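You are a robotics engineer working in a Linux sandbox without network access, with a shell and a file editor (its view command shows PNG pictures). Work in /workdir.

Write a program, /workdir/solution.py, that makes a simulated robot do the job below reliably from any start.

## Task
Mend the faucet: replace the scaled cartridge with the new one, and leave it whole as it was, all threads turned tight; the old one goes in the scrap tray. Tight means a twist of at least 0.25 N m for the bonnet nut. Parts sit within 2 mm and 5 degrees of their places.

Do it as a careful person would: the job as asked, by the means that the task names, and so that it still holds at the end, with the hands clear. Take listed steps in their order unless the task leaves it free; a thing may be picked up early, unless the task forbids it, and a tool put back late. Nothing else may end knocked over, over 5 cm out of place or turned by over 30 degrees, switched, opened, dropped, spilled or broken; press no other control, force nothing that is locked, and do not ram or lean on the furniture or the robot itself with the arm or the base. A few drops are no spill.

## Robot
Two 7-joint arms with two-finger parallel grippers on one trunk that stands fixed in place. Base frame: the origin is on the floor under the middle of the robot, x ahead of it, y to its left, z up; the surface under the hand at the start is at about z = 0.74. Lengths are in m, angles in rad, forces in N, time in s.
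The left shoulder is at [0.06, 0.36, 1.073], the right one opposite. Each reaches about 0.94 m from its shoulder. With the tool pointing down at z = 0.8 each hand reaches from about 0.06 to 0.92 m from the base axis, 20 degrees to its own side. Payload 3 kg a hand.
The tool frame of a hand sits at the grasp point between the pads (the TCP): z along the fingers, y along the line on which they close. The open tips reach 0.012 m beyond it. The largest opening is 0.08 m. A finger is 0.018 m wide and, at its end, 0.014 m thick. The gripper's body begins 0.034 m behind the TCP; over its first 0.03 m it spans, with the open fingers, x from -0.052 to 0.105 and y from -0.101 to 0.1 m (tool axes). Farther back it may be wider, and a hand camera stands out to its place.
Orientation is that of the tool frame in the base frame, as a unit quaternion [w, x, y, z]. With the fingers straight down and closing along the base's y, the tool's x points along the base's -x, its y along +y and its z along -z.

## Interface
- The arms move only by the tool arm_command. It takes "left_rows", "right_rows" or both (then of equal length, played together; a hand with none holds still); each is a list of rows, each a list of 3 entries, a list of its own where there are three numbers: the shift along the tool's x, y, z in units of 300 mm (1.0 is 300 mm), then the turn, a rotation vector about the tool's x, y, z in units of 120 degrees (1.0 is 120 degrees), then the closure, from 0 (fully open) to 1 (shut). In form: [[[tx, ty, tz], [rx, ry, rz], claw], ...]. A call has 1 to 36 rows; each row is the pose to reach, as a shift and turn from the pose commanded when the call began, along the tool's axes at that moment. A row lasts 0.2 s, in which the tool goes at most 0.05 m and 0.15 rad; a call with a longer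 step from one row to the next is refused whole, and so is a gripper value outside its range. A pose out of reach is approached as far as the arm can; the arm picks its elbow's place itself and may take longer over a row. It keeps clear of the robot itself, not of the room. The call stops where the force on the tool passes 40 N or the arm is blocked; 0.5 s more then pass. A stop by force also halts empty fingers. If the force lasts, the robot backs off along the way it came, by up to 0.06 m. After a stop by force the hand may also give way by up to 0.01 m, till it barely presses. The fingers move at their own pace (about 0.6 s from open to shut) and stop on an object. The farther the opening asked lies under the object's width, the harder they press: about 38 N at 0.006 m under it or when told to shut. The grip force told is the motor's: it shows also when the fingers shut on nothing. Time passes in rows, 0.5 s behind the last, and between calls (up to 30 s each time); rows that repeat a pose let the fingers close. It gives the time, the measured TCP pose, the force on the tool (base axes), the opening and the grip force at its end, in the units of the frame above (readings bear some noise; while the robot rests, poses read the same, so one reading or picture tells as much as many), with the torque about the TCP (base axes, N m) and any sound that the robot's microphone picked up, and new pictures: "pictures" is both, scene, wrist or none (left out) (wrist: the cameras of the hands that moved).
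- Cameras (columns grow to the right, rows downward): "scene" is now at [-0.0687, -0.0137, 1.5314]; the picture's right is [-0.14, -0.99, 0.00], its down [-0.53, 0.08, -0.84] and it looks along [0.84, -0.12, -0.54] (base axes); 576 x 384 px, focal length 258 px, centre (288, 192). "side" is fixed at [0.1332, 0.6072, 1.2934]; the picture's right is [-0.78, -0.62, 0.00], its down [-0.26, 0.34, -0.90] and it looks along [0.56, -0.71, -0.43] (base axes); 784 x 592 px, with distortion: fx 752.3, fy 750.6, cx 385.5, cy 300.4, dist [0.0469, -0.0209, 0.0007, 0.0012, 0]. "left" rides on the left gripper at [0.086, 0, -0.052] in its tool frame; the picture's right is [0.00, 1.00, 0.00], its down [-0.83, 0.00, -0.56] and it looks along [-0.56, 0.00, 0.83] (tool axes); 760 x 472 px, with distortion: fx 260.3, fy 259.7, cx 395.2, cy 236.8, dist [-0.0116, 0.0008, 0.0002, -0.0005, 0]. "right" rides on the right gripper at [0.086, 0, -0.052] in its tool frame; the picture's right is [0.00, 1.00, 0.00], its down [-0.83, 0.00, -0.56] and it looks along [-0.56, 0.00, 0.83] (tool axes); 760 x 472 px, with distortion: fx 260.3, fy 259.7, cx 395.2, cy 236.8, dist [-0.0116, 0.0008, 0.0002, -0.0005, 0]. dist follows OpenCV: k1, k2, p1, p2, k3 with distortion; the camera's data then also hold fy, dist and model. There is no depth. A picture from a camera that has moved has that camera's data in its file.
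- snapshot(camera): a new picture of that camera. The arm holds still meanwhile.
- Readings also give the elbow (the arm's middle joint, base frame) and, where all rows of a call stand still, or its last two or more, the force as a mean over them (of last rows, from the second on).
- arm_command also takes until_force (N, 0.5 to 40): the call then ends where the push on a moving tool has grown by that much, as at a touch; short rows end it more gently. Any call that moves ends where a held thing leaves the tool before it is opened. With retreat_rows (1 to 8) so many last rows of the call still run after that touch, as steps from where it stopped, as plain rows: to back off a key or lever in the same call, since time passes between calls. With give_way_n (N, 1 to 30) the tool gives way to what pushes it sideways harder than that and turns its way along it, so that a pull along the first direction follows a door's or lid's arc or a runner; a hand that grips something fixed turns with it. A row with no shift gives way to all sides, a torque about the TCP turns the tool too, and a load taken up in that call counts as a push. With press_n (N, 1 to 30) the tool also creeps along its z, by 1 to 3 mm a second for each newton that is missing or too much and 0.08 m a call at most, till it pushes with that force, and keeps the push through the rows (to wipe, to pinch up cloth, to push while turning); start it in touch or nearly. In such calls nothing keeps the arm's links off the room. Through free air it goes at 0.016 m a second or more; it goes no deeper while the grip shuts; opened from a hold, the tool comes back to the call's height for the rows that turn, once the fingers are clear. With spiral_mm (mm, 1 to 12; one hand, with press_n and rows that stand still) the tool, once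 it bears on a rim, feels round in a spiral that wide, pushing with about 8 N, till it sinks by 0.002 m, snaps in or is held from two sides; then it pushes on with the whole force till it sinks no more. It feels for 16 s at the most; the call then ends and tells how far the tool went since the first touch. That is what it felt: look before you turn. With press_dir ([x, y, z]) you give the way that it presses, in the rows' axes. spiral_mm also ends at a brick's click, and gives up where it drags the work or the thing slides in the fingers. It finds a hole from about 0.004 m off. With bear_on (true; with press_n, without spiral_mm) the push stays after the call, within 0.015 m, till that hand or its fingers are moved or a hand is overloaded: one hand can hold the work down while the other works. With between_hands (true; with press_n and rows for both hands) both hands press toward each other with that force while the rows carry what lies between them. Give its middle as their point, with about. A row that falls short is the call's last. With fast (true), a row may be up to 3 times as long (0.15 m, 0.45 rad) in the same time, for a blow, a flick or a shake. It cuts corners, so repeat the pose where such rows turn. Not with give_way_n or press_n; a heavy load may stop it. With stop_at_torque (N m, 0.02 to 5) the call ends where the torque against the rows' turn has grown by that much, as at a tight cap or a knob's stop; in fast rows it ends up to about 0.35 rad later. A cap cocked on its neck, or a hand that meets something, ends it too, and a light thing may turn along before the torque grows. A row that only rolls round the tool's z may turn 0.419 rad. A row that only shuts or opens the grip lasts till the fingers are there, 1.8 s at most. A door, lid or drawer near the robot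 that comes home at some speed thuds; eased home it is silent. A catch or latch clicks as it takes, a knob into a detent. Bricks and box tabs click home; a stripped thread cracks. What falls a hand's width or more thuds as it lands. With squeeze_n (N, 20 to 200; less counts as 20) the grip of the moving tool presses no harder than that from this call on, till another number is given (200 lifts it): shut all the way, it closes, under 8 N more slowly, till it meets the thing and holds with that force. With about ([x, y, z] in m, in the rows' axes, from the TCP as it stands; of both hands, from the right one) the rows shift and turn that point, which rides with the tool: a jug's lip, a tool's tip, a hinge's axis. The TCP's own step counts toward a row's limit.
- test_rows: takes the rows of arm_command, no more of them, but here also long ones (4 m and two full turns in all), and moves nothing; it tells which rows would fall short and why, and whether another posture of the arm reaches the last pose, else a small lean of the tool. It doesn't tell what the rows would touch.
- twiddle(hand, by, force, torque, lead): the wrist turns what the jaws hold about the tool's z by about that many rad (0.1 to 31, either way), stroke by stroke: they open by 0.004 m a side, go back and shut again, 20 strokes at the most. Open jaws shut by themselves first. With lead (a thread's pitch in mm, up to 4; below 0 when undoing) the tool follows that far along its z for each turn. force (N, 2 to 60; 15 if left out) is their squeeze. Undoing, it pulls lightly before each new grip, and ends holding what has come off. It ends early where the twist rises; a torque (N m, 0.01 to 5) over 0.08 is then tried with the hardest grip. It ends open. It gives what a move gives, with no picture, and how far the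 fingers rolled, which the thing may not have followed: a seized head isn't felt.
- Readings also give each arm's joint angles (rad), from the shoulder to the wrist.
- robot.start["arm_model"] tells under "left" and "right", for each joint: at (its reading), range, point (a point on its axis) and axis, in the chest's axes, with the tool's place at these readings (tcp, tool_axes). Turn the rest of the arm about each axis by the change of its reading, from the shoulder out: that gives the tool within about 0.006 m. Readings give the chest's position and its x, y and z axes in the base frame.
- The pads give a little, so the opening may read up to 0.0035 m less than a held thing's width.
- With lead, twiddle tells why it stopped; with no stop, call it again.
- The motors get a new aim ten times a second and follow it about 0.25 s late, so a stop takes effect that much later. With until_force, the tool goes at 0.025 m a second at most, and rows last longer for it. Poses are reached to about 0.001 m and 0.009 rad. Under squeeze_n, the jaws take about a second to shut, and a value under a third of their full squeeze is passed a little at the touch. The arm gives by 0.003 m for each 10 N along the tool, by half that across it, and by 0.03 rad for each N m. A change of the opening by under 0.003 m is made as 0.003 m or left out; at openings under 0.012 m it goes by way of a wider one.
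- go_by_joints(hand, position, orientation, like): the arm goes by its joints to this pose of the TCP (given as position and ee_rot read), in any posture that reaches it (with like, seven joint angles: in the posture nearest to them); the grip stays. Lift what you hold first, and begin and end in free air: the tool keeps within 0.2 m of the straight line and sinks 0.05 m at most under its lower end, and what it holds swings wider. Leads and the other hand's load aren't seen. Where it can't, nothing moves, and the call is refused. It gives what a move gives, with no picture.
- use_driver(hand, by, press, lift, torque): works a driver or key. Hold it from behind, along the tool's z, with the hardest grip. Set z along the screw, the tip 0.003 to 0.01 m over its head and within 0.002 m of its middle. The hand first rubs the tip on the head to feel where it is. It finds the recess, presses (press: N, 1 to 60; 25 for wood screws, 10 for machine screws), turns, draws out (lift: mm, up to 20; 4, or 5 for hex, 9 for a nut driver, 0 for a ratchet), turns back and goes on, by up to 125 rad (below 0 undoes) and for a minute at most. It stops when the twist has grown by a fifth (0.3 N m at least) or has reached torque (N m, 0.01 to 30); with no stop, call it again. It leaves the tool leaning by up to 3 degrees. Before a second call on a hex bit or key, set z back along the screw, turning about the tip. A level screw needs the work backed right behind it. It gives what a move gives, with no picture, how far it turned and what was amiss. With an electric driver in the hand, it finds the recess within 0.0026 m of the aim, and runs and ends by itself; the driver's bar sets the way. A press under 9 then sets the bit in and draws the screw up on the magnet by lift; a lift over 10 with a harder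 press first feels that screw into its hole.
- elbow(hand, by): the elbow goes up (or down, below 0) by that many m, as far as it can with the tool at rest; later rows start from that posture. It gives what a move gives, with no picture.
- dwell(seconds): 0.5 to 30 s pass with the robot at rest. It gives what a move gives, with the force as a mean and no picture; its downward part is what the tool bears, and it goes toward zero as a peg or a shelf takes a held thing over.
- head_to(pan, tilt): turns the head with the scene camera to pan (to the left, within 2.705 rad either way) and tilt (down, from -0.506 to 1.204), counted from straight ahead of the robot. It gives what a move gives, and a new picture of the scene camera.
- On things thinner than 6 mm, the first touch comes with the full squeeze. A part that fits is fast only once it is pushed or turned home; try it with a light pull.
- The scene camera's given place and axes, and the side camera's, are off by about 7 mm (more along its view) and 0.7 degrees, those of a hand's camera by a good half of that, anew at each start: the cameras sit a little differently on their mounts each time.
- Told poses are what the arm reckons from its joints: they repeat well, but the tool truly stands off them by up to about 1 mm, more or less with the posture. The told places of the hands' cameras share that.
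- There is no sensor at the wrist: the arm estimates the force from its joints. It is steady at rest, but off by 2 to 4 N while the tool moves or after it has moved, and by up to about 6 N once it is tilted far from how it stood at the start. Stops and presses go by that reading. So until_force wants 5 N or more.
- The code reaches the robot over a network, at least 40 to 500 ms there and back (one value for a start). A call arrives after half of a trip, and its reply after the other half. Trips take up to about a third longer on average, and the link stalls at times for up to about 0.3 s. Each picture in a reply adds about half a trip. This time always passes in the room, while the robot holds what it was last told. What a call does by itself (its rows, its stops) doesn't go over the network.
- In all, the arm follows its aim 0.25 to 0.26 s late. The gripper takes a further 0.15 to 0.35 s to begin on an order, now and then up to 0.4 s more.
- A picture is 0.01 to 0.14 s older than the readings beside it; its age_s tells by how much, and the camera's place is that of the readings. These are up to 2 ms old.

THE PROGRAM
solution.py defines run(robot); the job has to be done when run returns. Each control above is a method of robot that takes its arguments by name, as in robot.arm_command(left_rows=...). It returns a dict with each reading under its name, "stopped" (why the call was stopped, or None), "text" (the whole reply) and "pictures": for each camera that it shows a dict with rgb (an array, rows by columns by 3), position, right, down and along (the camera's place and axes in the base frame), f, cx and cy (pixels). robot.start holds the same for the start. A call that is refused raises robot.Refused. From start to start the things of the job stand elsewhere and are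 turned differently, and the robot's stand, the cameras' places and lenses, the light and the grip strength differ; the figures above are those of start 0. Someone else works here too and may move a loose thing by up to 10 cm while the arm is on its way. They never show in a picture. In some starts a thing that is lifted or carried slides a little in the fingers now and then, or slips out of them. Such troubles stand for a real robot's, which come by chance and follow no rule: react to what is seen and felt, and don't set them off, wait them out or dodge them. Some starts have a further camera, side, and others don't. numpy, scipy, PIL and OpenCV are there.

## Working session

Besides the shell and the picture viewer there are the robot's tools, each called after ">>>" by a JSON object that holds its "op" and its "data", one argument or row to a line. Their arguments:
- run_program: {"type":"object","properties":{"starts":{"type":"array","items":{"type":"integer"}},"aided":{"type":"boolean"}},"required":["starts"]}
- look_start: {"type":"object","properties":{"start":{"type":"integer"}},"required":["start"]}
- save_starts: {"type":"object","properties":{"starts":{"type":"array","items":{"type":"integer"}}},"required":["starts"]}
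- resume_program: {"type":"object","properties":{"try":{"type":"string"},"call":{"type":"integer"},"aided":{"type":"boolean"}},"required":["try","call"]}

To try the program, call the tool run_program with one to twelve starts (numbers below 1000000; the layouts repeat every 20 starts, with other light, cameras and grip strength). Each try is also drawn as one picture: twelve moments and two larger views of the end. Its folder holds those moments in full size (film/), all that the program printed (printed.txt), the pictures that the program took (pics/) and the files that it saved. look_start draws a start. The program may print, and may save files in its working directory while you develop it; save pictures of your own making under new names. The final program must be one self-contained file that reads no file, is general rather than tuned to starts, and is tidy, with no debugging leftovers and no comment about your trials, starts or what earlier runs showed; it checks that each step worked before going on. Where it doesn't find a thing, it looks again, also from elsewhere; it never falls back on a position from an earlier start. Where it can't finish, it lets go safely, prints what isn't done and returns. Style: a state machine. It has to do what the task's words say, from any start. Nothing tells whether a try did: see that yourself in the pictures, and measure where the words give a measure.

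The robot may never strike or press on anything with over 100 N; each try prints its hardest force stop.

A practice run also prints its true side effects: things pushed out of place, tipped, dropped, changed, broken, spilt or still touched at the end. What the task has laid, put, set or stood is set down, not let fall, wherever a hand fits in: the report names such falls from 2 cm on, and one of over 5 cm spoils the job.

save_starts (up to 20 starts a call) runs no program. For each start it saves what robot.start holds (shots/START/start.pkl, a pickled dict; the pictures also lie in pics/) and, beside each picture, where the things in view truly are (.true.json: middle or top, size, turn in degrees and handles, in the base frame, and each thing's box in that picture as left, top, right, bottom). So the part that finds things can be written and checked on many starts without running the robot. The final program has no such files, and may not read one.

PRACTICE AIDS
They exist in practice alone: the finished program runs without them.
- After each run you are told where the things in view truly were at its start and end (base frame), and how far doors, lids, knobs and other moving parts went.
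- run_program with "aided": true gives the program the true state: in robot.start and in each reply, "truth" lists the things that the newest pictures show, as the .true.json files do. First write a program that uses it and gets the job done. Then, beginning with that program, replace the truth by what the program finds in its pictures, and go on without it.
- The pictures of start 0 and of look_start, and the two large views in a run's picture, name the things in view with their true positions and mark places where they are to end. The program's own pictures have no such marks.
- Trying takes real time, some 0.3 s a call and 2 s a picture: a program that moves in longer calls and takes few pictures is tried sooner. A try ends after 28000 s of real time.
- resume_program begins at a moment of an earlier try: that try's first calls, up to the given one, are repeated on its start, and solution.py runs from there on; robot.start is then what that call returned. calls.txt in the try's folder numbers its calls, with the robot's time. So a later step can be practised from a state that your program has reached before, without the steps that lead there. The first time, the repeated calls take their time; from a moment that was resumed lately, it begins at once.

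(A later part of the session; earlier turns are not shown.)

```bash
cd /workdir; cat src/g_states.py src/e_arm.py; cat dv/q7.py; cat dv/p1.py
```

```text
# ---------------------------------------------------------------------------------------------
# The state machine
# ---------------------------------------------------------------------------------------------

class State(enum.Enum):
    SURVEY = "find the things"
    PULL_HANDLE = "pull the handle off"
    PULL_DOME = "pull the trim dome off"
    UNSCREW_NUT = "unscrew the bonnet nut"
    SCRAP_OLD = "put the scaled cartridge in the scrap tray"
    SEAT_NEW = "put the new cartridge in"
    SCREW_NUT = "screw the bonnet nut tight"
    PRESS_DOME = "press the trim dome on"
    PRESS_HANDLE = "press the handle on"
    INSPECT = "check the work"
    RECOVER = "get the hands free"
    GIVE_UP = "let go"
    DONE = "done"


STEPS = list(State)[:list(State).index(State.RECOVER)]
TRIES = 8


class Repair(Mechanic):
    """Each step may be entered again after a mishap: it goes on from what is then seen."""

    def __init__(self, robot):
        super().__init__(robot)
        self.mishaps = (Trouble, robot.Refused)
        self.step, self.failures = State.SURVEY, dict.fromkeys(STEPS, 0)
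        self.actions = {
            State.SURVEY: self.survey,
            State.PULL_HANDLE: lambda: self.take_off(self.scene.handle),
            State.PULL_DOME: lambda: self.take_off(self.scene.dome),
            State.UNSCREW_NUT: lambda: self.take_off(self.scene.nut),
            State.SCRAP_OLD: self.scrap_old,
            State.SEAT_NEW: self.seat_new,
            State.SCREW_NUT: self.screw_nut,
            State.PRESS_DOME: lambda: self.press_on(self.scene.dome),
            State.PRESS_HANDLE: lambda: self.press_on(self.scene.handle),
            State.INSPECT: self.inspect,
            State.RECOVER: self.recover,
            State.GIVE_UP: self.give_up,
        }

    def run(self):
        state = State.SURVEY
        while state is not State.DONE:
            self.step = state if state in STEPS else self.step
            try:
                state = self.actions[state]() or STEPS[STEPS.index(state) + 1]
            except self.mishaps as mishap:
                print(f"Trying to {state.value}: {mishap}")
                self.failures[self.step] += 1
                state = State.RECOVER if self.failures[self.step] < TRIES else State.GIVE_UP

    def survey(self):
        for hand in (self.left, self.right):
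            self.calibrate(hand)
        self.overview = self.find_faucet(self.right)
        self.locate(self.scene.new)

    def take_off(self, part):
        self.locate(part)
        if self.scene.on_faucet(part):
            table = self.onto_table()
            self.fetch(self.right, part, table)
            self.set_down(self.right, table)

    def scrap_old(self):
        old = self.scene.old
        self.locate(old)
        self.find_tray()
        if not self.scene.in_tray(old):
            self.fetch(self.left, old, self.into_tray())
            self.skirt_spout(self.left)
            if not self.scene.shows_tray(self.hover(self.left, self.into_tray(), 0.04)):
                self.find_tray()
                self.hover(self.left, self.into_tray(), 0.04)
            self.lower(self.left, self.into_tray())
        if not self.scene.in_tray(old):
            raise Trouble("the scaled cartridge is not in the tray")

    def seat_new(self):
        new = self.scene.new
        self.fetch(self.right, new, self.onto_faucet())
        self.offer(self.right, new, 0.004)
        self.confirm_seated(self.right, self.rest(self.right))

    def screw_nut(self):
        nut = self.scene.nut
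        self.fetch(self.right, nut, self.onto_faucet())
        self.offer(self.right, nut, THREAD_TURNS * PITCH + 0.003)
        self.tighten(self.right, self.rest(self.right))
        self.confirm_seated(self.right, nut)

    def press_on(self, part):
        self.fetch(self.right, part, self.onto_faucet())
        self.offer(self.right, part, 0.004)
        self.press_home(self.right, self.rest(self.right))
        self.confirm_seated(self.right, part)

    def inspect(self):
        self.find_faucet(self.right)
        self.find_tray()
        if not self.scene.track(self.scene.old, [self.look(self.left)]):
            self.scene.old.pose = None
        self.scrap_old()
        self.travel(self.left, self.left.rest)
        print("The faucet is mended.")
        return State.DONE

    def recover(self):
        """Put down whatever is still carried, open the hands, and go back to the step."""
        for hand in (self.right, self.left):
            if hand.held:
                with contextlib.suppress(Trouble):
                    self.hover(hand, self.onto_table(STANDING + LYING + UPTURNED), 0.025)
            self.let_go(hand)
        self.robot.dwell(seconds=6)       # whatever has fallen comes to rest
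        return self.step

    def give_up(self):
        """Let go without dropping anything, and tell what is left."""
        for hand in (self.right, self.left):
            try:
                self.let_go(hand)
                self.route(hand, hand.rest)
            except self.mishaps as mishap:
                print(f"Trying to {State.GIVE_UP.value}: {mishap}")
        print("Not done: " + "; ".join(step.value for step in STEPS[STEPS.index(self.step):]) + ".")
        return State.DONE


def run(robot):
    Repair(robot).run()


# ---------------------------------------------------------------------------------------------
# Arms
# ---------------------------------------------------------------------------------------------

OPENING = 0.08
FREE_STEP, CARRY_STEP = 0.035, 0.016         # how far an empty and a loaded hand go in one row
WRIST_MIDDLE, WRIST_SWING = -0.785, 2.5      # the range of the last joint that is used
UPPER_ARM, FOREARM, FOREARM_KINK = 0.3266, 0.3928, 0.2116
WRIST_OFFSET, HAND_LENGTH, ARM_SPAN = 0.088, 0.207, 0.70

# The wrist's height and distance from the shoulder, the forearm's roll, the wrist's bend, and how
# far to the right of the middle of its range the last joint is turned.
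Posture = collections.namedtuple("Posture", "height span roll bend winding")


class Trouble(Exception):
    """A step did not work out."""


class Hand:
    """One arm with its gripper and camera."""

    def __init__(self, robot, name):
        self.robot, self.name = robot, name
        self.side = 1 if name == "left" else -1
        self.shoulder = np.array([0.06, 0.36 * self.side, 1.073])
        self.rest = hand_pose([0.46, 0.6 * self.side, 1.08])
        self.note(robot.start)
        self.usual_joints = self.joints
        self.aim, self.calm_calls, self.closure, self.heard = self.pose, 1, 0.0, ""
        self.mount, self.told_mounts, self.missed = None, [], []
        self.held, self.grasp = None, None       # the part that it carries, and its pose in the tool frame

    def note(self, readings):
        w, x, y, z = readings[f"{self.name}_ee_rot"]
        self.pose = Pose(readings[f"{self.name}_position"], Rotation.from_quat([x, y, z, w]).as_matrix())
        self.width, self.twist = readings[f"{self.name}_width"], readings[f"{self.name}_wrist_torque"][2]
        self.joints = readings[f"{self.name}_joint angles"]

    @property
    def is_empty(self):
        return self.width < 0.004

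    def picture(self):
        """A new picture.  The told place of the camera is steadier than the tool's, so it refines that."""
        picture = self.robot.snapshot(camera=self.name)["pictures"][self.name]
        self.told_mounts.append(self.pose.inverse() @ told_pose(picture))
        self.pose = told_pose(picture) @ mean_pose(self.told_mounts).inverse()
        return picture

    def view(self, picture=None):
        picture = picture or self.picture()
        return View(picture, self.pose @ self.mount, [(gripper(round(self.width / MM)), self.pose)])

    def skin(self, width):
        """Points on the hand at that opening, in the tool frame."""
        return np.vstack([gripper(round(width / MM)).skin, CAMERA_BODY.skin])

    def posture(self, pose):
        """How the arm reaches a pose with its elbow straight up."""
        along, forearm = pose.R[:, 2], (pose.p - self.shoulder) * (X + Y)
        for _ in range(4):
            way = pose.p - HAND_LENGTH * along - WRIST_OFFSET * unit(forearm - forearm @ along * along) - self.shoulder
            span = math.hypot(*way)
            inner = math.acos(min(1, (span ** 2 + FOREARM ** 2 - UPPER_ARM ** 2) / (2 * span * FOREARM)))
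            dip = min(1.5, inner + FOREARM_KINK - math.asin(way[2] / span))
            forearm = math.cos(dip) * heading(bearing(way)) - math.sin(dip) * UP
        hinge = unit(np.cross(forearm, along))
        roll = math.acos(np.clip(hinge @ heading(bearing(way) + math.pi / 2), -1, 1))
        winding = wrap(math.atan2(hinge @ pose.R[:, 0], hinge @ pose.R[:, 1]) + self.side * WRIST_MIDDLE)
        return Posture(self.shoulder[2] + way[2], span, roll, math.acos(forearm @ along), winding)

    def winding(self, pose):
        return self.posture(pose).winding

    def setbacks(self, pose):
        """How often the arm has failed to get to such a pose, at whatever height."""
        return sum(pose.raised(other.p[2] - pose.p[2]).is_near(other, 0.02, 0.2) for other in self.missed)

    def effort(self, pose):
        """Upright poses with the wrist at ease and the arm not stretched cost least."""
        arm = self.posture(pose)
        return (4 * hand_tilt(pose) + 0.4 * abs(arm.winding - self.side * WRIST_MIDDLE) + 0.5 * arm.roll
                + 10 * max(0, arm.span + 0.02 - ARM_SPAN) + 5 * max(0, 0.35 - arm.bend) + 2 * self.setbacks(pose))

    def reaches(self, pose):
        """Whether the arm gets to a pose without its wrist having to flip over."""
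        arm = self.posture(pose)
        return (arm.span < ARM_SPAN and arm.height > TABLE_GUESS + 0.13 and arm.roll < 1.0 and arm.bend > 0.05
                and abs(arm.winding) < min(WRIST_SWING, 1.5 + 2.5 * arm.bend) and self.setbacks(pose) < 3)

    def path(self, start, goal, step, angle_step):
        """Poses along a straight line.  The hand leans over the shortest way and rolls as its last joint allows."""
        lean = swivel(start.R[:, 2], goal.R[:, 2])
        spin = self.winding(goal) - self.winding(start)
        spin += wrap((start.turned(lean).inverse() @ goal).yaw - spin)
        count = math.ceil(max(math.dist(goal.p, start.p) / step, (abs(spin) + math.hypot(*lean)) / angle_step, 1))
        return [start.turned(s * lean).rolled(s * spin).shifted(s * (goal.p - start.p))
                for s in np.arange(1, count + 1) / count]

    def rows(self, poses):
        steps = [self.aim.inverse() @ pose for pose in poses]
        return {f"{self.name}_rows": [[(s.p / 0.3).tolist(), (turn_vector(s.R) / math.radians(120)).tolist(),
                                       self.closure] for s in steps]}

    def play(self, poses, **options):
        """Run through poses; gives why the arm stopped early, or None."""
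        while poses:
            count = 1
            while count < min(36, len(poses)) and self.aim.is_near(poses[count], 1.0, 2.0):
                count += 1
            reply = self.robot.arm_command(**self.rows(poses[:count]), **options)
            self.note(reply)
            self.heard += str(reply.get("heard") or "")
            self.aim, poses = poses[count - 1], poses[count:]
            # The commanded pose isn't told: it is followed by reckoning and drawn toward the readings.
            calm = not reply["stopped"] and "press_n" not in options and self.aim.is_near(self.pose, 3 * MM, 0.03)
            self.calm_calls = self.calm_calls + 1 if calm else 0
            trust = 1 / np.clip(self.calm_calls, 1, 4)
            shift, twist = self.pose.p - self.aim.p, turn_vector(self.pose.R @ self.aim.R.T)
            self.aim = self.aim.turned(trust * twist).shifted(trust * shift)
            if "left the tool" in (reply["stopped"] or "") or (self.held and self.is_empty):
                self.note(self.robot.arm_command(**self.rows([self.aim] * 4)))
                self.held = None if self.is_empty else self.held
                raise Trouble(f"the {self.name} hand lost its hold")
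            if reply["stopped"] or (poses and not self.aim.is_near(poses[0], 0.048, 0.148)):
                return reply["stopped"]
        return None

    def move(self, goal, step=FREE_STEP, **options):
        """Go to a pose through free air."""
        if self.aim.is_near(goal, 0.4 * MM, 0.005):
            return
        for _ in range(3):
            stopped = self.play(self.path(self.aim, goal, step, 0.13), **options)
            if stopped:
                break
            if self.pose.is_near(goal, 0.005, 0.08):
                return
        self.missed.append(goal)
        raise Trouble(f"the {self.name} arm " + ("met something" if stopped else "fell short"))

    def unwind(self):
        """If the elbow has swung far aside, go up and return to rest in the usual posture."""
        if abs(self.joints[4]) > self.posture(self.pose).roll + 0.7:
            self.play(self.path(self.aim, self.aim.raised(self.rest.p[2] - self.aim.p[2]), FREE_STEP, 0.13))
            x, y, z, w = Rotation.from_matrix(self.rest.R).as_quat()
            self.note(self.robot.go_by_joints(hand=self.name, position=self.rest.p.tolist(),
                                              orientation=[w, x, y, z], like=self.usual_joints))
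            self.aim, self.calm_calls = self.pose, 0

    def creep(self, goal):
        """Go to a pose close to things, ready to stop at a touch."""
        self.move(goal, 0.005, until_force=12)

    def touch(self, goal):
        """Go toward a pose till something is felt; False if nothing is."""
        return bool(self.play(self.path(self.aim, goal, 0.0025, 0.05), until_force=6))

    def press(self, force, rolls=(0,) * 10, **options):
        """Push straight down while the hand rolls through the given angles."""
        down = (-UP @ self.aim.R).tolist()
        return self.play([self.aim.turned(-angle * UP) for angle in rolls], press_n=force, press_dir=down, **options)

    def roll(self, angle, step=0.4, **options):
        """Turn about the tool's own axis; gives why it stopped early, or None."""
        calls = math.ceil(abs(angle) / 1.7)
        for _ in range(calls):
            angles = np.linspace(0, angle / calls, 1 + math.ceil(abs(angle) / calls / step))[1:]
            stopped = self.play([self.aim.rolled(a) for a in angles], **options)
            if stopped:
                return stopped
        return None

    def grip(self, width):
        closure = float(np.clip(1 - width / OPENING, 0, 1))
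        if closure != self.closure:
            self.closure, self.calm_calls = closure, 0
            self.play([self.aim] * 2)
            self.calm_calls = 0
# evaluate identify on all stored examinations
import sys,re; sys.path.insert(0,'/workdir')
from dv.p1 import *
k=int(sys.argv[1]); cases=[]
for run in sorted(glob.glob('runs/04[0-9]_start*')):
    try: L=open(run+'/log.txt').read().split('\n')
    except: continue
    pics=[]; seen=collections.Counter()
    for l in L:
        m=re.match(r'   c\d+ pic (\d+)',l)
        if m: pics.append(int(m.group(1)))
        if l.startswith('  candidates') or l.startswith('=='): pics=[]
        m=re.match(r'  examine (new cartridge|scaled cartridge|bonnet nut|trim dome|handle) (None)?',l)
        if m:
            seen[m.group(1),m.group(2)]+=1
            if pics and seen[m.group(1),m.group(2)]<=(5 if m.group(2) else 1): cases.append((run,m.group(1),pics[-2:],m.group(2)))
            pics=[]
out=[]
for run,name,ns,was in cases[k::2]:
    F=lambda n:glob.glob(f'{run}/{int(n):03d}_*')[0]
    job,d=restore(F(ns[-1]),F(5)); S=job.scene; part=next(p for p in S.parts if p.name==name); guess=part.pose; part.pose=None
    if guess is None: continue
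    views=[viewof(load(F(n))) for n in ns]; T=next((v for kk,v in d['truth'].items() if kk.endswith(name)),None)
    guesses,middle=[guess],part.middle(guess); vs=[v.among(S.things(part)) for v in views]
    for v in vs:
        poses=S.perched(part,v) if middle[2]>S.table+0.07 else S.strewn(part,v,middle,18); guesses+=S.likeliest(part,v,poses,3)
    fitted=[S.refine(part,p,views)[1] for p in guesses]; fitted=[p for p in fitted if S.is_possible(part,p)]
    if not fitted: continue
    old=[min(S.rating(part,v,p) for v in vs) for p in fitted]
    new=[min(S.rating(part,v,seek(part.model,[p],v,lattice((4,4,0),(1,1,1)),shift=(1,1,1),twist=(1,1,1))[1]) for v in vs) for p in fitted]
    def err(p):
        if T is None: return (999,0)
        c=p.to_world((part.model.low+part.model.high)/2); return round(np.linalg.norm(c-T['centre'])*1000),round(math.degrees(p.tilt)-T['tilt'])
    i,j=np.argmax(old),np.argmax(new)
    print(run[5:],name.split()[-1],ns,len(views),'old %.2f'%old[i],*err(fitted[i]),'new %.2f'%new[j],*err(fitted[j]),flush=True)
# offline planner check from a saved state
import sys; sys.path.insert(0,'/workdir')
from dv.lib import *
for f in sorted(glob.glob('/workdir/src/[e-g]_*.py')): exec(compile(open(f).read(),f,'exec'))
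class R: start=pickle.load(open('/workdir/shots/0/start.pkl','rb')); Refused=KeyError
def restore(f,over):
    d=load(f); job=Repair(R); S=job.scene; P=lambda t:None if t is None else Pose(*t)
    for k in ('faucet','tray','board','leaflet'): setattr(S,k,P(d['scene'][k]))
    for p in S.parts: p.seated,t=d['scene']['parts'][p.name]; p.pose=P(t)
    for h in (job.left,job.right): h.mount=P(d['mount'][h.name]); h.note(d['state']); h.aim=h.pose
    job.overview=viewof(load(over)); return job,d
def viewof(d):
    h=d['hand']; T=told_pose(d['pic'])@Pose(*d['told'][h]).inverse()
    return View(d['pic'],T@Pose(*d['mount'][h]),[(gripper(round(d['state'][h+'_width']/MM)),T)])
H=lambda p:f'{p.p*1000} yaw {math.degrees(hand_yaw(p)):.0f} tilt {math.degrees(hand_tilt(p)):.0f}'
def simulate(job,part,place,hands=None):
    S=job.scene
    for _ in range(4):
        t=time.time(); r=job.plan(job.right,part,place)
        if r: print('  final',H(r[0]),np.array(job.right.posture(r[0])),f'{time.time()-t:.1f}s'); return True
        for mk in (lambda:job.onto_table(0),lambda:job.ready_to_stand(part)):
            pl=mk(); got=None
            for h in (job.right,job.left):
                r=job.plan(h,part,pl)
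                if r: got=h; break
            if got: break
        if not got: print('  FAIL',f'{time.time()-t:.1f}s'); return False
        g=part.squared(r[0].inverse()@part.pose); part.pose=None; e=job.destination(got,part,g,pl,r[1]); part.pose=e@g
        print('  ',got.name,H(r[0]),np.array(got.posture(r[0])),'->',H(e),np.array(got.posture(e)),f'{time.time()-t:.1f}s')
if __name__=='__main__':
    for run,k in (('027_start3',43),('027_start18',40)):
        job,d=restore(glob.glob(f'runs/{run}/{k:03d}_*')[0],glob.glob(f'runs/{run}/005_*')[0]); print(run); simulate(job,job.scene.new,job.onto_faucet)
```

```bash
cd /workdir; cat src/a_shapes.py src/b_models.py; ls runs/049_start111 | tail -30
```

```text
"""Mend the faucet: strip it, swap the cartridge and build it up again.

Each hand's camera is first calibrated on its own fingertips.  Every thing is then found by
fitting the outline of a small solid model to the pictures: on the table, on the faucet and in
the fingers.  A state machine works through the job and checks each step.
"""
import collections
import contextlib
import copy
import enum
import functools
import itertools
import math

import cv2
import numpy as np
from scipy.spatial import cKDTree
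from scipy.spatial.transform import Rotation

MM = 0.001
X, Y, UP = np.eye(3)


# ---------------------------------------------------------------------------------------------
# Poses and solids
# ---------------------------------------------------------------------------------------------

def turn(vector):
    """Rotation matrix of a rotation vector."""
    return Rotation.from_rotvec(vector).as_matrix()


def turn_vector(matrix):
    return Rotation.from_matrix(matrix).as_rotvec()


def wrap(angle, period=2 * math.pi):
    return (angle + period / 2) % period - period / 2


def unit(vectors):
    return vectors / (np.linalg.norm(vectors, axis=-1, keepdims=True) + 1e-12)


def swivel(start, end):
    """The shortest turn that takes one unit vector to another."""
    return unit(np.cross(start, end)) * math.acos(np.clip(start @ end, -1, 1))


def heading(angle):
    return np.array([math.cos(angle), math.sin(angle), 0.0])


def bearing(vector):
    return math.atan2(vector[1], vector[0])


def round_about(count):
    return np.arange(count) * 2 * math.pi / count


class Pose:
    """A rigid frame: position p and axes R."""

    def __init__(self, p=(0, 0, 0), R=None):
        self.p = np.array(p, float)
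        self.R = np.eye(3) if R is None else np.array(R, float)

    def __matmul__(self, other):
        return Pose(self.p + self.R @ other.p, self.R @ other.R)

    def inverse(self):
        return Pose(-self.p @ self.R, self.R.T)

    def to_world(self, points):
        return points @ self.R.T + self.p

    def to_local(self, points):
        return (points - self.p) @ self.R

    def shifted(self, shift):
        return Pose(self.p + shift, self.R)

    def turned(self, vector, about=None):
        about = self.p if about is None else about
        return Pose(about + turn(vector) @ (self.p - about), turn(vector) @ self.R)

    def raised(self, height):
        return self.shifted(height * UP)

    def backed(self, distance):
        return self.shifted(-distance * self.R[:, 2])

    def rolled(self, angle):
        return Pose(self.p, self.R @ turn(angle * UP))

    def is_near(self, other, distance, angle):
        return np.linalg.norm(self.p - other.p) < distance and np.linalg.norm(turn_vector(self.R.T @ other.R)) < angle

    @property
    def yaw(self):
        return bearing(self.R[:, 0])

    @property
    def tilt(self):
        return math.acos(np.clip(self.R[2, 2], -1, 1))


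def upright(p, yaw=0.0):
    return Pose(p, turn(yaw * UP))


def mean_pose(poses):
    axes = Rotation.from_matrix([pose.R for pose in poses]).mean().as_matrix()
    return Pose(np.mean([pose.p for pose in poses], axis=0), axes)


def hand_pose(p, yaw=0.0, pitch=0.0):
    """Fingers down.  At yaw 0 the camera is on the robot's side; pitch tips the fingers away from it."""
    return Pose(p, turn(yaw * UP) @ turn(-pitch * Y) @ np.diag([-1.0, 1.0, -1.0]))


def hand_yaw(pose):
    return bearing(np.cross(pose.R[:, 1], UP))


def hand_tilt(pose):
    return math.pi - pose.tilt


def crossing(points, eye, low, high):
    """Between which shares of its way each line from a point to the eye runs within a box."""
    way = eye - points + 1e-12
    a, b = (low - points) / way, (high - points) / way
    return np.maximum(np.minimum(a, b).max(1), 0), np.minimum(np.maximum(a, b).min(1), 1)


class Lathe:
    """A solid of revolution about z.  The profile and the visible rings are (radius, z) in mm.

    From below it can be seen into, through a mouth of that radius.
    """

    def __init__(self, profile, rings=(), colour=None, mouth=0):
        self.r, self.z = np.array(profile, float).T * MM
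        self.rings = np.array(rings, float).reshape(-1, 2) * MM
        self.colour, self.mouth = colour, mouth * MM
        rows = []
        for i in range(len(self.r) - 1):
            dr, dz = self.r[i + 1] - self.r[i], self.z[i + 1] - self.z[i]
            length = math.hypot(dr, dz)
            for s in np.linspace(0, 1, 2 + int(length / (2 * MM))):
                rows.append((self.r[i] + s * dr, self.z[i] + s * dz, dz / length, -dr / length))
        r, z, nr, nz = np.array(rows).T[:, :, None]
        angle = np.linspace(0, 2 * math.pi, 49)
        self.grid = np.stack(np.broadcast_arrays(r * np.cos(angle), r * np.sin(angle), z), -1)
        self.normal = np.stack(np.broadcast_arrays(nr * np.cos(angle), nr * np.sin(angle), nz), -1)

    def holds(self, points, margin=0.0):
        z = points[..., 2]
        radius = np.hypot(points[..., 0], points[..., 1])
        nearest = np.clip(self.z[self.r.argmax()], z - margin, z + margin) if margin > 0 else z
        return ((z > self.z[0] - margin) & (z < self.z[-1] + margin)
                & (radius < np.interp(nearest, self.z, self.r) + margin))

    def hides(self, points, eye):
        corner = self.r.max() * (X + Y)
        enter, leave = crossing(points, eye, self.z[0] * UP - corner, self.z[-1] * UP + corner)
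        shares = enter[:, None] + (leave - enter)[:, None] * np.linspace(0.03, 0.97, 14)
        rays = points[:, None] + shares[..., None] * (eye - points)[:, None]
        within = (eye[2] < 0) & (np.hypot(rays[..., 0], rays[..., 1]) < self.mouth).all(1)
        return (leave > enter) & ~within & self.holds(rays, -0.2 * MM).any(1)

    def skin(self):
        cap = [self.grid[end, :-1:4] * [share, share, 1] for end in (0, -1) for share in (0.6, 0.8)]
        return np.vstack([self.grid[::2, :-1:3].reshape(-1, 3), *cap])

    def edges(self, eye):
        """Points and tangents of the outline seen from eye, and of the rings."""
        facing = ((eye - self.grid) * self.normal).sum(-1)
        points, tangents = [], []
        for angle_step in (0, 1):
            a = np.s_[:, :-1] if angle_step else np.s_[:-1]
            b = np.s_[:, 1:] if angle_step else np.s_[1:]
            flips = facing[a] * facing[b] < 0
            share = (facing[a][flips] / (facing[a][flips] - facing[b][flips]))[:, None]
            point = self.grid[a][flips] * (1 - share) + self.grid[b][flips] * share
            normal = self.normal[a][flips] * (1 - share) + self.normal[b][flips] * share
            points.append(point)
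            tangents.append(np.cross(normal, eye - point))
        for r, z in self.rings:
            angle = np.linspace(0, 2 * math.pi, max(20, int(r / (0.35 * MM))), endpoint=False)
            points.append(np.c_[r * np.cos(angle), r * np.sin(angle), 0 * angle + z])
            tangents.append(np.c_[-np.sin(angle), np.cos(angle), 0 * angle])
        return np.vstack(points), unit(np.vstack(tangents))


class Box:
    """A box between two corners (mm), turned about its middle by a rotation vector."""

    def __init__(self, low, high, lean=(0, 0, 0), colour=None, step=2.5):
        low, high = np.array(low) * MM, np.array(high) * MM
        self.pose, self.half = Pose((low + high) / 2, turn(lean)), (high - low) / 2
        self.colour, self.step = colour, step * MM
        points, tangents = [], []
        for axis in range(3):
            count = max(1, round(2 * self.half[axis] / self.step))
            along = np.outer(np.linspace(-1, 1, 2 * count + 1)[1::2], np.eye(3)[axis])
            for a in (-1, 1):
                for b in (-1, 1):
                    points.append((along + np.roll([0, a, b], axis)) * self.half)
                    tangents.append(np.tile(self.pose.R[:, axis], (count, 1)))
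        self.points, self.tangents = self.pose.to_world(np.vstack(points)), np.vstack(tangents)

    def holds(self, points, margin=0.0):
        return (np.abs(self.pose.to_local(points)) < self.half + margin).all(-1)

    def hides(self, points, eye):
        half = self.half - 0.2 * MM
        enter, leave = crossing(self.pose.to_local(points), self.pose.to_local(eye), -half, half)
        return leave > enter

    def skin(self):
        ticks = [np.linspace(-1, 1, 2 + int(h / self.step)) for h in self.half]
        grid = np.stack(np.meshgrid(*ticks), -1).reshape(-1, 3)
        return self.pose.to_world(grid[np.abs(grid).max(1) == 1] * self.half)

    def edges(self, eye):
        return self.points, self.tangents


class Wire:
    """Straight lines that show in a picture, given by their ends (mm)."""
    colour = None

    def __init__(self, lines):
        ends = np.array(lines, float) * MM
        shares = np.linspace(0.1, 0.9, 9)[:, None, None]
        self.points = (ends[:, 0] * (1 - shares) + ends[:, 1] * shares).reshape(-1, 3)
        self.tangents = np.tile(unit(ends[:, 1] - ends[:, 0]), (9, 1))

    def holds(self, points, margin=0.0):
        return np.zeros(len(points), bool)

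    def hides(self, points, eye):
        return np.zeros(len(points), bool)

    def skin(self):
        return self.points

    def edges(self, eye):
        return self.points, self.tangents


class Placed:
    """A solid set at a pose within its model."""

    def __init__(self, solid, pose):
        self.solid, self.pose, self.colour = solid, pose, solid.colour

    def holds(self, points, margin=0.0):
        return self.solid.holds(self.pose.to_local(points), margin)

    def hides(self, points, eye):
        return self.solid.hides(self.pose.to_local(points), self.pose.to_local(eye))

    def skin(self):
        return self.pose.to_world(self.solid.skin())

    def edges(self, eye):
        points, tangents = self.solid.edges(self.pose.to_local(eye))
        return self.pose.to_world(points), tangents @ self.pose.R.T


class Model:
    """A rigid thing made of solids."""

    def __init__(self, *solids):
        self.solids = solids
        self.skins = [s.skin() for s in solids]
        self.skin = np.vstack(self.skins)
        self.low, self.high = self.skin.min(0) - MM, self.skin.max(0) + MM
        self.middle = UP * (self.low + self.high) / 2

    def plus(self, other, pose):
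        return Model(*self.solids, *[Placed(s, pose) for s in other.solids])

    def holds(self, points, margin=0.0):
        near = ((points > self.low - margin) & (points < self.high + margin)).all(-1)
        if near.any():
            some = points[near]
            near[near] = np.any([s.holds(some, margin) for s in self.solids], axis=0)
        return near

    def hides(self, points, eye):
        """Which of the points (model frame) the model covers when seen from eye."""
        enter, leave = crossing(points, eye, self.low, self.high)
        hidden = leave > enter
        if hidden.any():
            some = points[hidden]
            hidden[hidden] = np.any([s.hides(some, eye) for s in self.solids], axis=0)
        return hidden

    def outline(self, eye):
        """Evenly spread visible edge points and their tangents, in the model frame."""
        points, tangents = map(np.vstack, zip(*[s.edges(eye) for s in self.solids]))
        cells = np.c_[np.round(points / (1.8 * MM)), np.abs(tangents[:, 2]) > 0.7]
        keep = np.unique(cells @ [1, 1e3, 1e6, 1e9], return_index=True)[1]
        keep = keep[~self.hides(points[keep], eye)]
        return points[keep], tangents[keep]


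def rod(start, end, radius):
    """A round bar between two points (mm)."""
    start, way = np.array(start, float), np.subtract(end, start)
    length = np.linalg.norm(way)
    return Placed(Lathe([(radius, 0), (radius, length)]), Pose(start * MM, turn(swivel(UP, way / length))))


def cartridge(body, trim):
    return Model(Lathe([(17.5, 0), (17.5, 34)], [(17.5, 0), (17.5, 34)], body),
                 Lathe([(12.7, 34), (12.7, 46.3)], [(12.7, 34), (12.7, 46.3)], trim),
                 Box((-4.5, -4.5, 46.3), (4.5, 4.5, 65), colour=trim),
                 Box((16, -4.3, 10.8), (20.6, 4.3, 32.2), colour=trim))


# Each model stands on its origin; its x points along the lever, the spout or the rib.
HANDLE = Model(Lathe([(21, 0), (21, 19.9), (19.9, 21.4), (13.3, 25.4), (6, 26.2)], [(21, 0), (6, 26.2)], "chrome"),
               Box((15, -7, 18.7), (72, 7, 25.6), lean=(0, -0.205, 0), colour="chrome"),
               Wire([((x, y, -0.1), (-y, x, -0.1)) for x in (-4.6, 4.6) for y in (-4.6, 4.6)]))
DOME = Model(Lathe([(27.7, 0), (27.5, 28.2), (26.1, 34.1), (20.7, 38.5), (13.6, 39.4)],
                   [(25.8, 0), (27.7, 0), (13.6, 39.4)], "chrome", mouth=25))
NUT = Model(Lathe([(24.4, 0), (24.2, 26.4)], [(21.3, 0), (24.4, 0), (24.2, 26.4), (13.1, 26.4)], "brass", mouth=21))
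NEW = cartridge("blue", "white")
OLD = cartridge("brown", "brown")
BODY = Model(Box((-84.5, -59.3, 0), (84.5, 59.3, 21.5), step=6),
             Lathe([(32.6, 21.5), (32.6, 28), (27.3, 30.6), (27.3, 92)], [(32.6, 21.5), (27.3, 30.6), (27.3, 92)]),
             Lathe([(21.3, 92), (21.3, 107.2)], [(21.3, 92), (21.3, 107.2), (18.5, 107.2)], "brass"),
             rod((25, 0, 49.6), (72, 0, 58), 10.7), rod((72, 0, 58), (136, 0, 101), 10.7))
SPOUT_END = Model(Box((125, -12, 70), (186, 12, 115), step=6))
PERCH = Model(Lathe([(50, 95), (50, 185)]))
BOARD = Model(Box((-105, -130, 0), (105, 130, 12), step=8))
TRAY = Model(Box((-60, -80, 0), (60, 80, 4), step=8),
             *[Box((x - 2, -80, 0), (x + 2, 80, 30), step=8) for x in (-58, 58)],
             *[Box((-60, y - 2, 0), (60, y + 2, 30), step=8) for y in (-78, 78)])
LEAFLET = Model(Placed(Box((0, -210, 0), (40, 210, 282), step=12), Pose(R=turn(0.35 * Y))))


@functools.lru_cache(maxsize=None)
def gripper(width_mm):
    """The fingers and the hand's body in the tool frame."""
    fingers = []
    for side in (-1, 1):
        for x, near, far, top, bottom in ((9, 0, 14, -5, 12), (10, 8, 25, -16, -5), (11, 14, 36, -34, -16)):
            low, high = sorted(side * (width_mm / 2 + y) for y in (near, far))
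            fingers.append(Box((-x, low, top), (x, high, bottom), step=3))
    return Model(*fingers, Box((-32, -101, -100), (32, 101, -34), step=6),
                 Box((-52, -60, -230), (52, 60, -44), step=8))


CAMERA_BODY = Model(Box((50, -22, -110), (105, 22, -56), step=6))

# The edges of the open fingertips as the hand's own camera sees them, in the tool frame.
FINGERTIPS = Model(Wire([[np.multiply(end, (1, side, 1)) for end in line] for side in (-1, 1) for line in (
    ((-8.5, 48.55, -4.6), (9.95, 48.55, -4.6)), ((9.95, 48.55, -4.6), (9.95, 48.7, 9.4)),
    ((9.95, 53.95, -4.6), (9.95, 53.95, 9.4)), ((9.95, 41.5, 9.4), (9.95, 53.95, 9.4)),
    ((-8.5, 41.5, -4.6), (-8.5, 48.55, -4.6)))]))
042_seat_new.pkl
043_seat_new.pkl
044_seat_new.pkl
045_seat_new.pkl
046_seat_new.pkl
047_seat_new.pkl
048_seat_new.pkl
049_seat_new.pkl
050_seat_new.pkl
051_seat_new.pkl
052_seat_new.pkl
053_seat_new.pkl
054_seat_new.pkl
055_seat_new.pkl
056_screw_nut.pkl
057_screw_nut.pkl
058_screw_nut.pkl
059_screw_nut.pkl
060_screw_nut.pkl
061_screw_nut.pkl
062_screw_nut.pkl
063_screw_nut.pkl
064_screw_nut.pkl
calls.txt
film
film.png
log.txt
pics
printed.txt
solution.py
```

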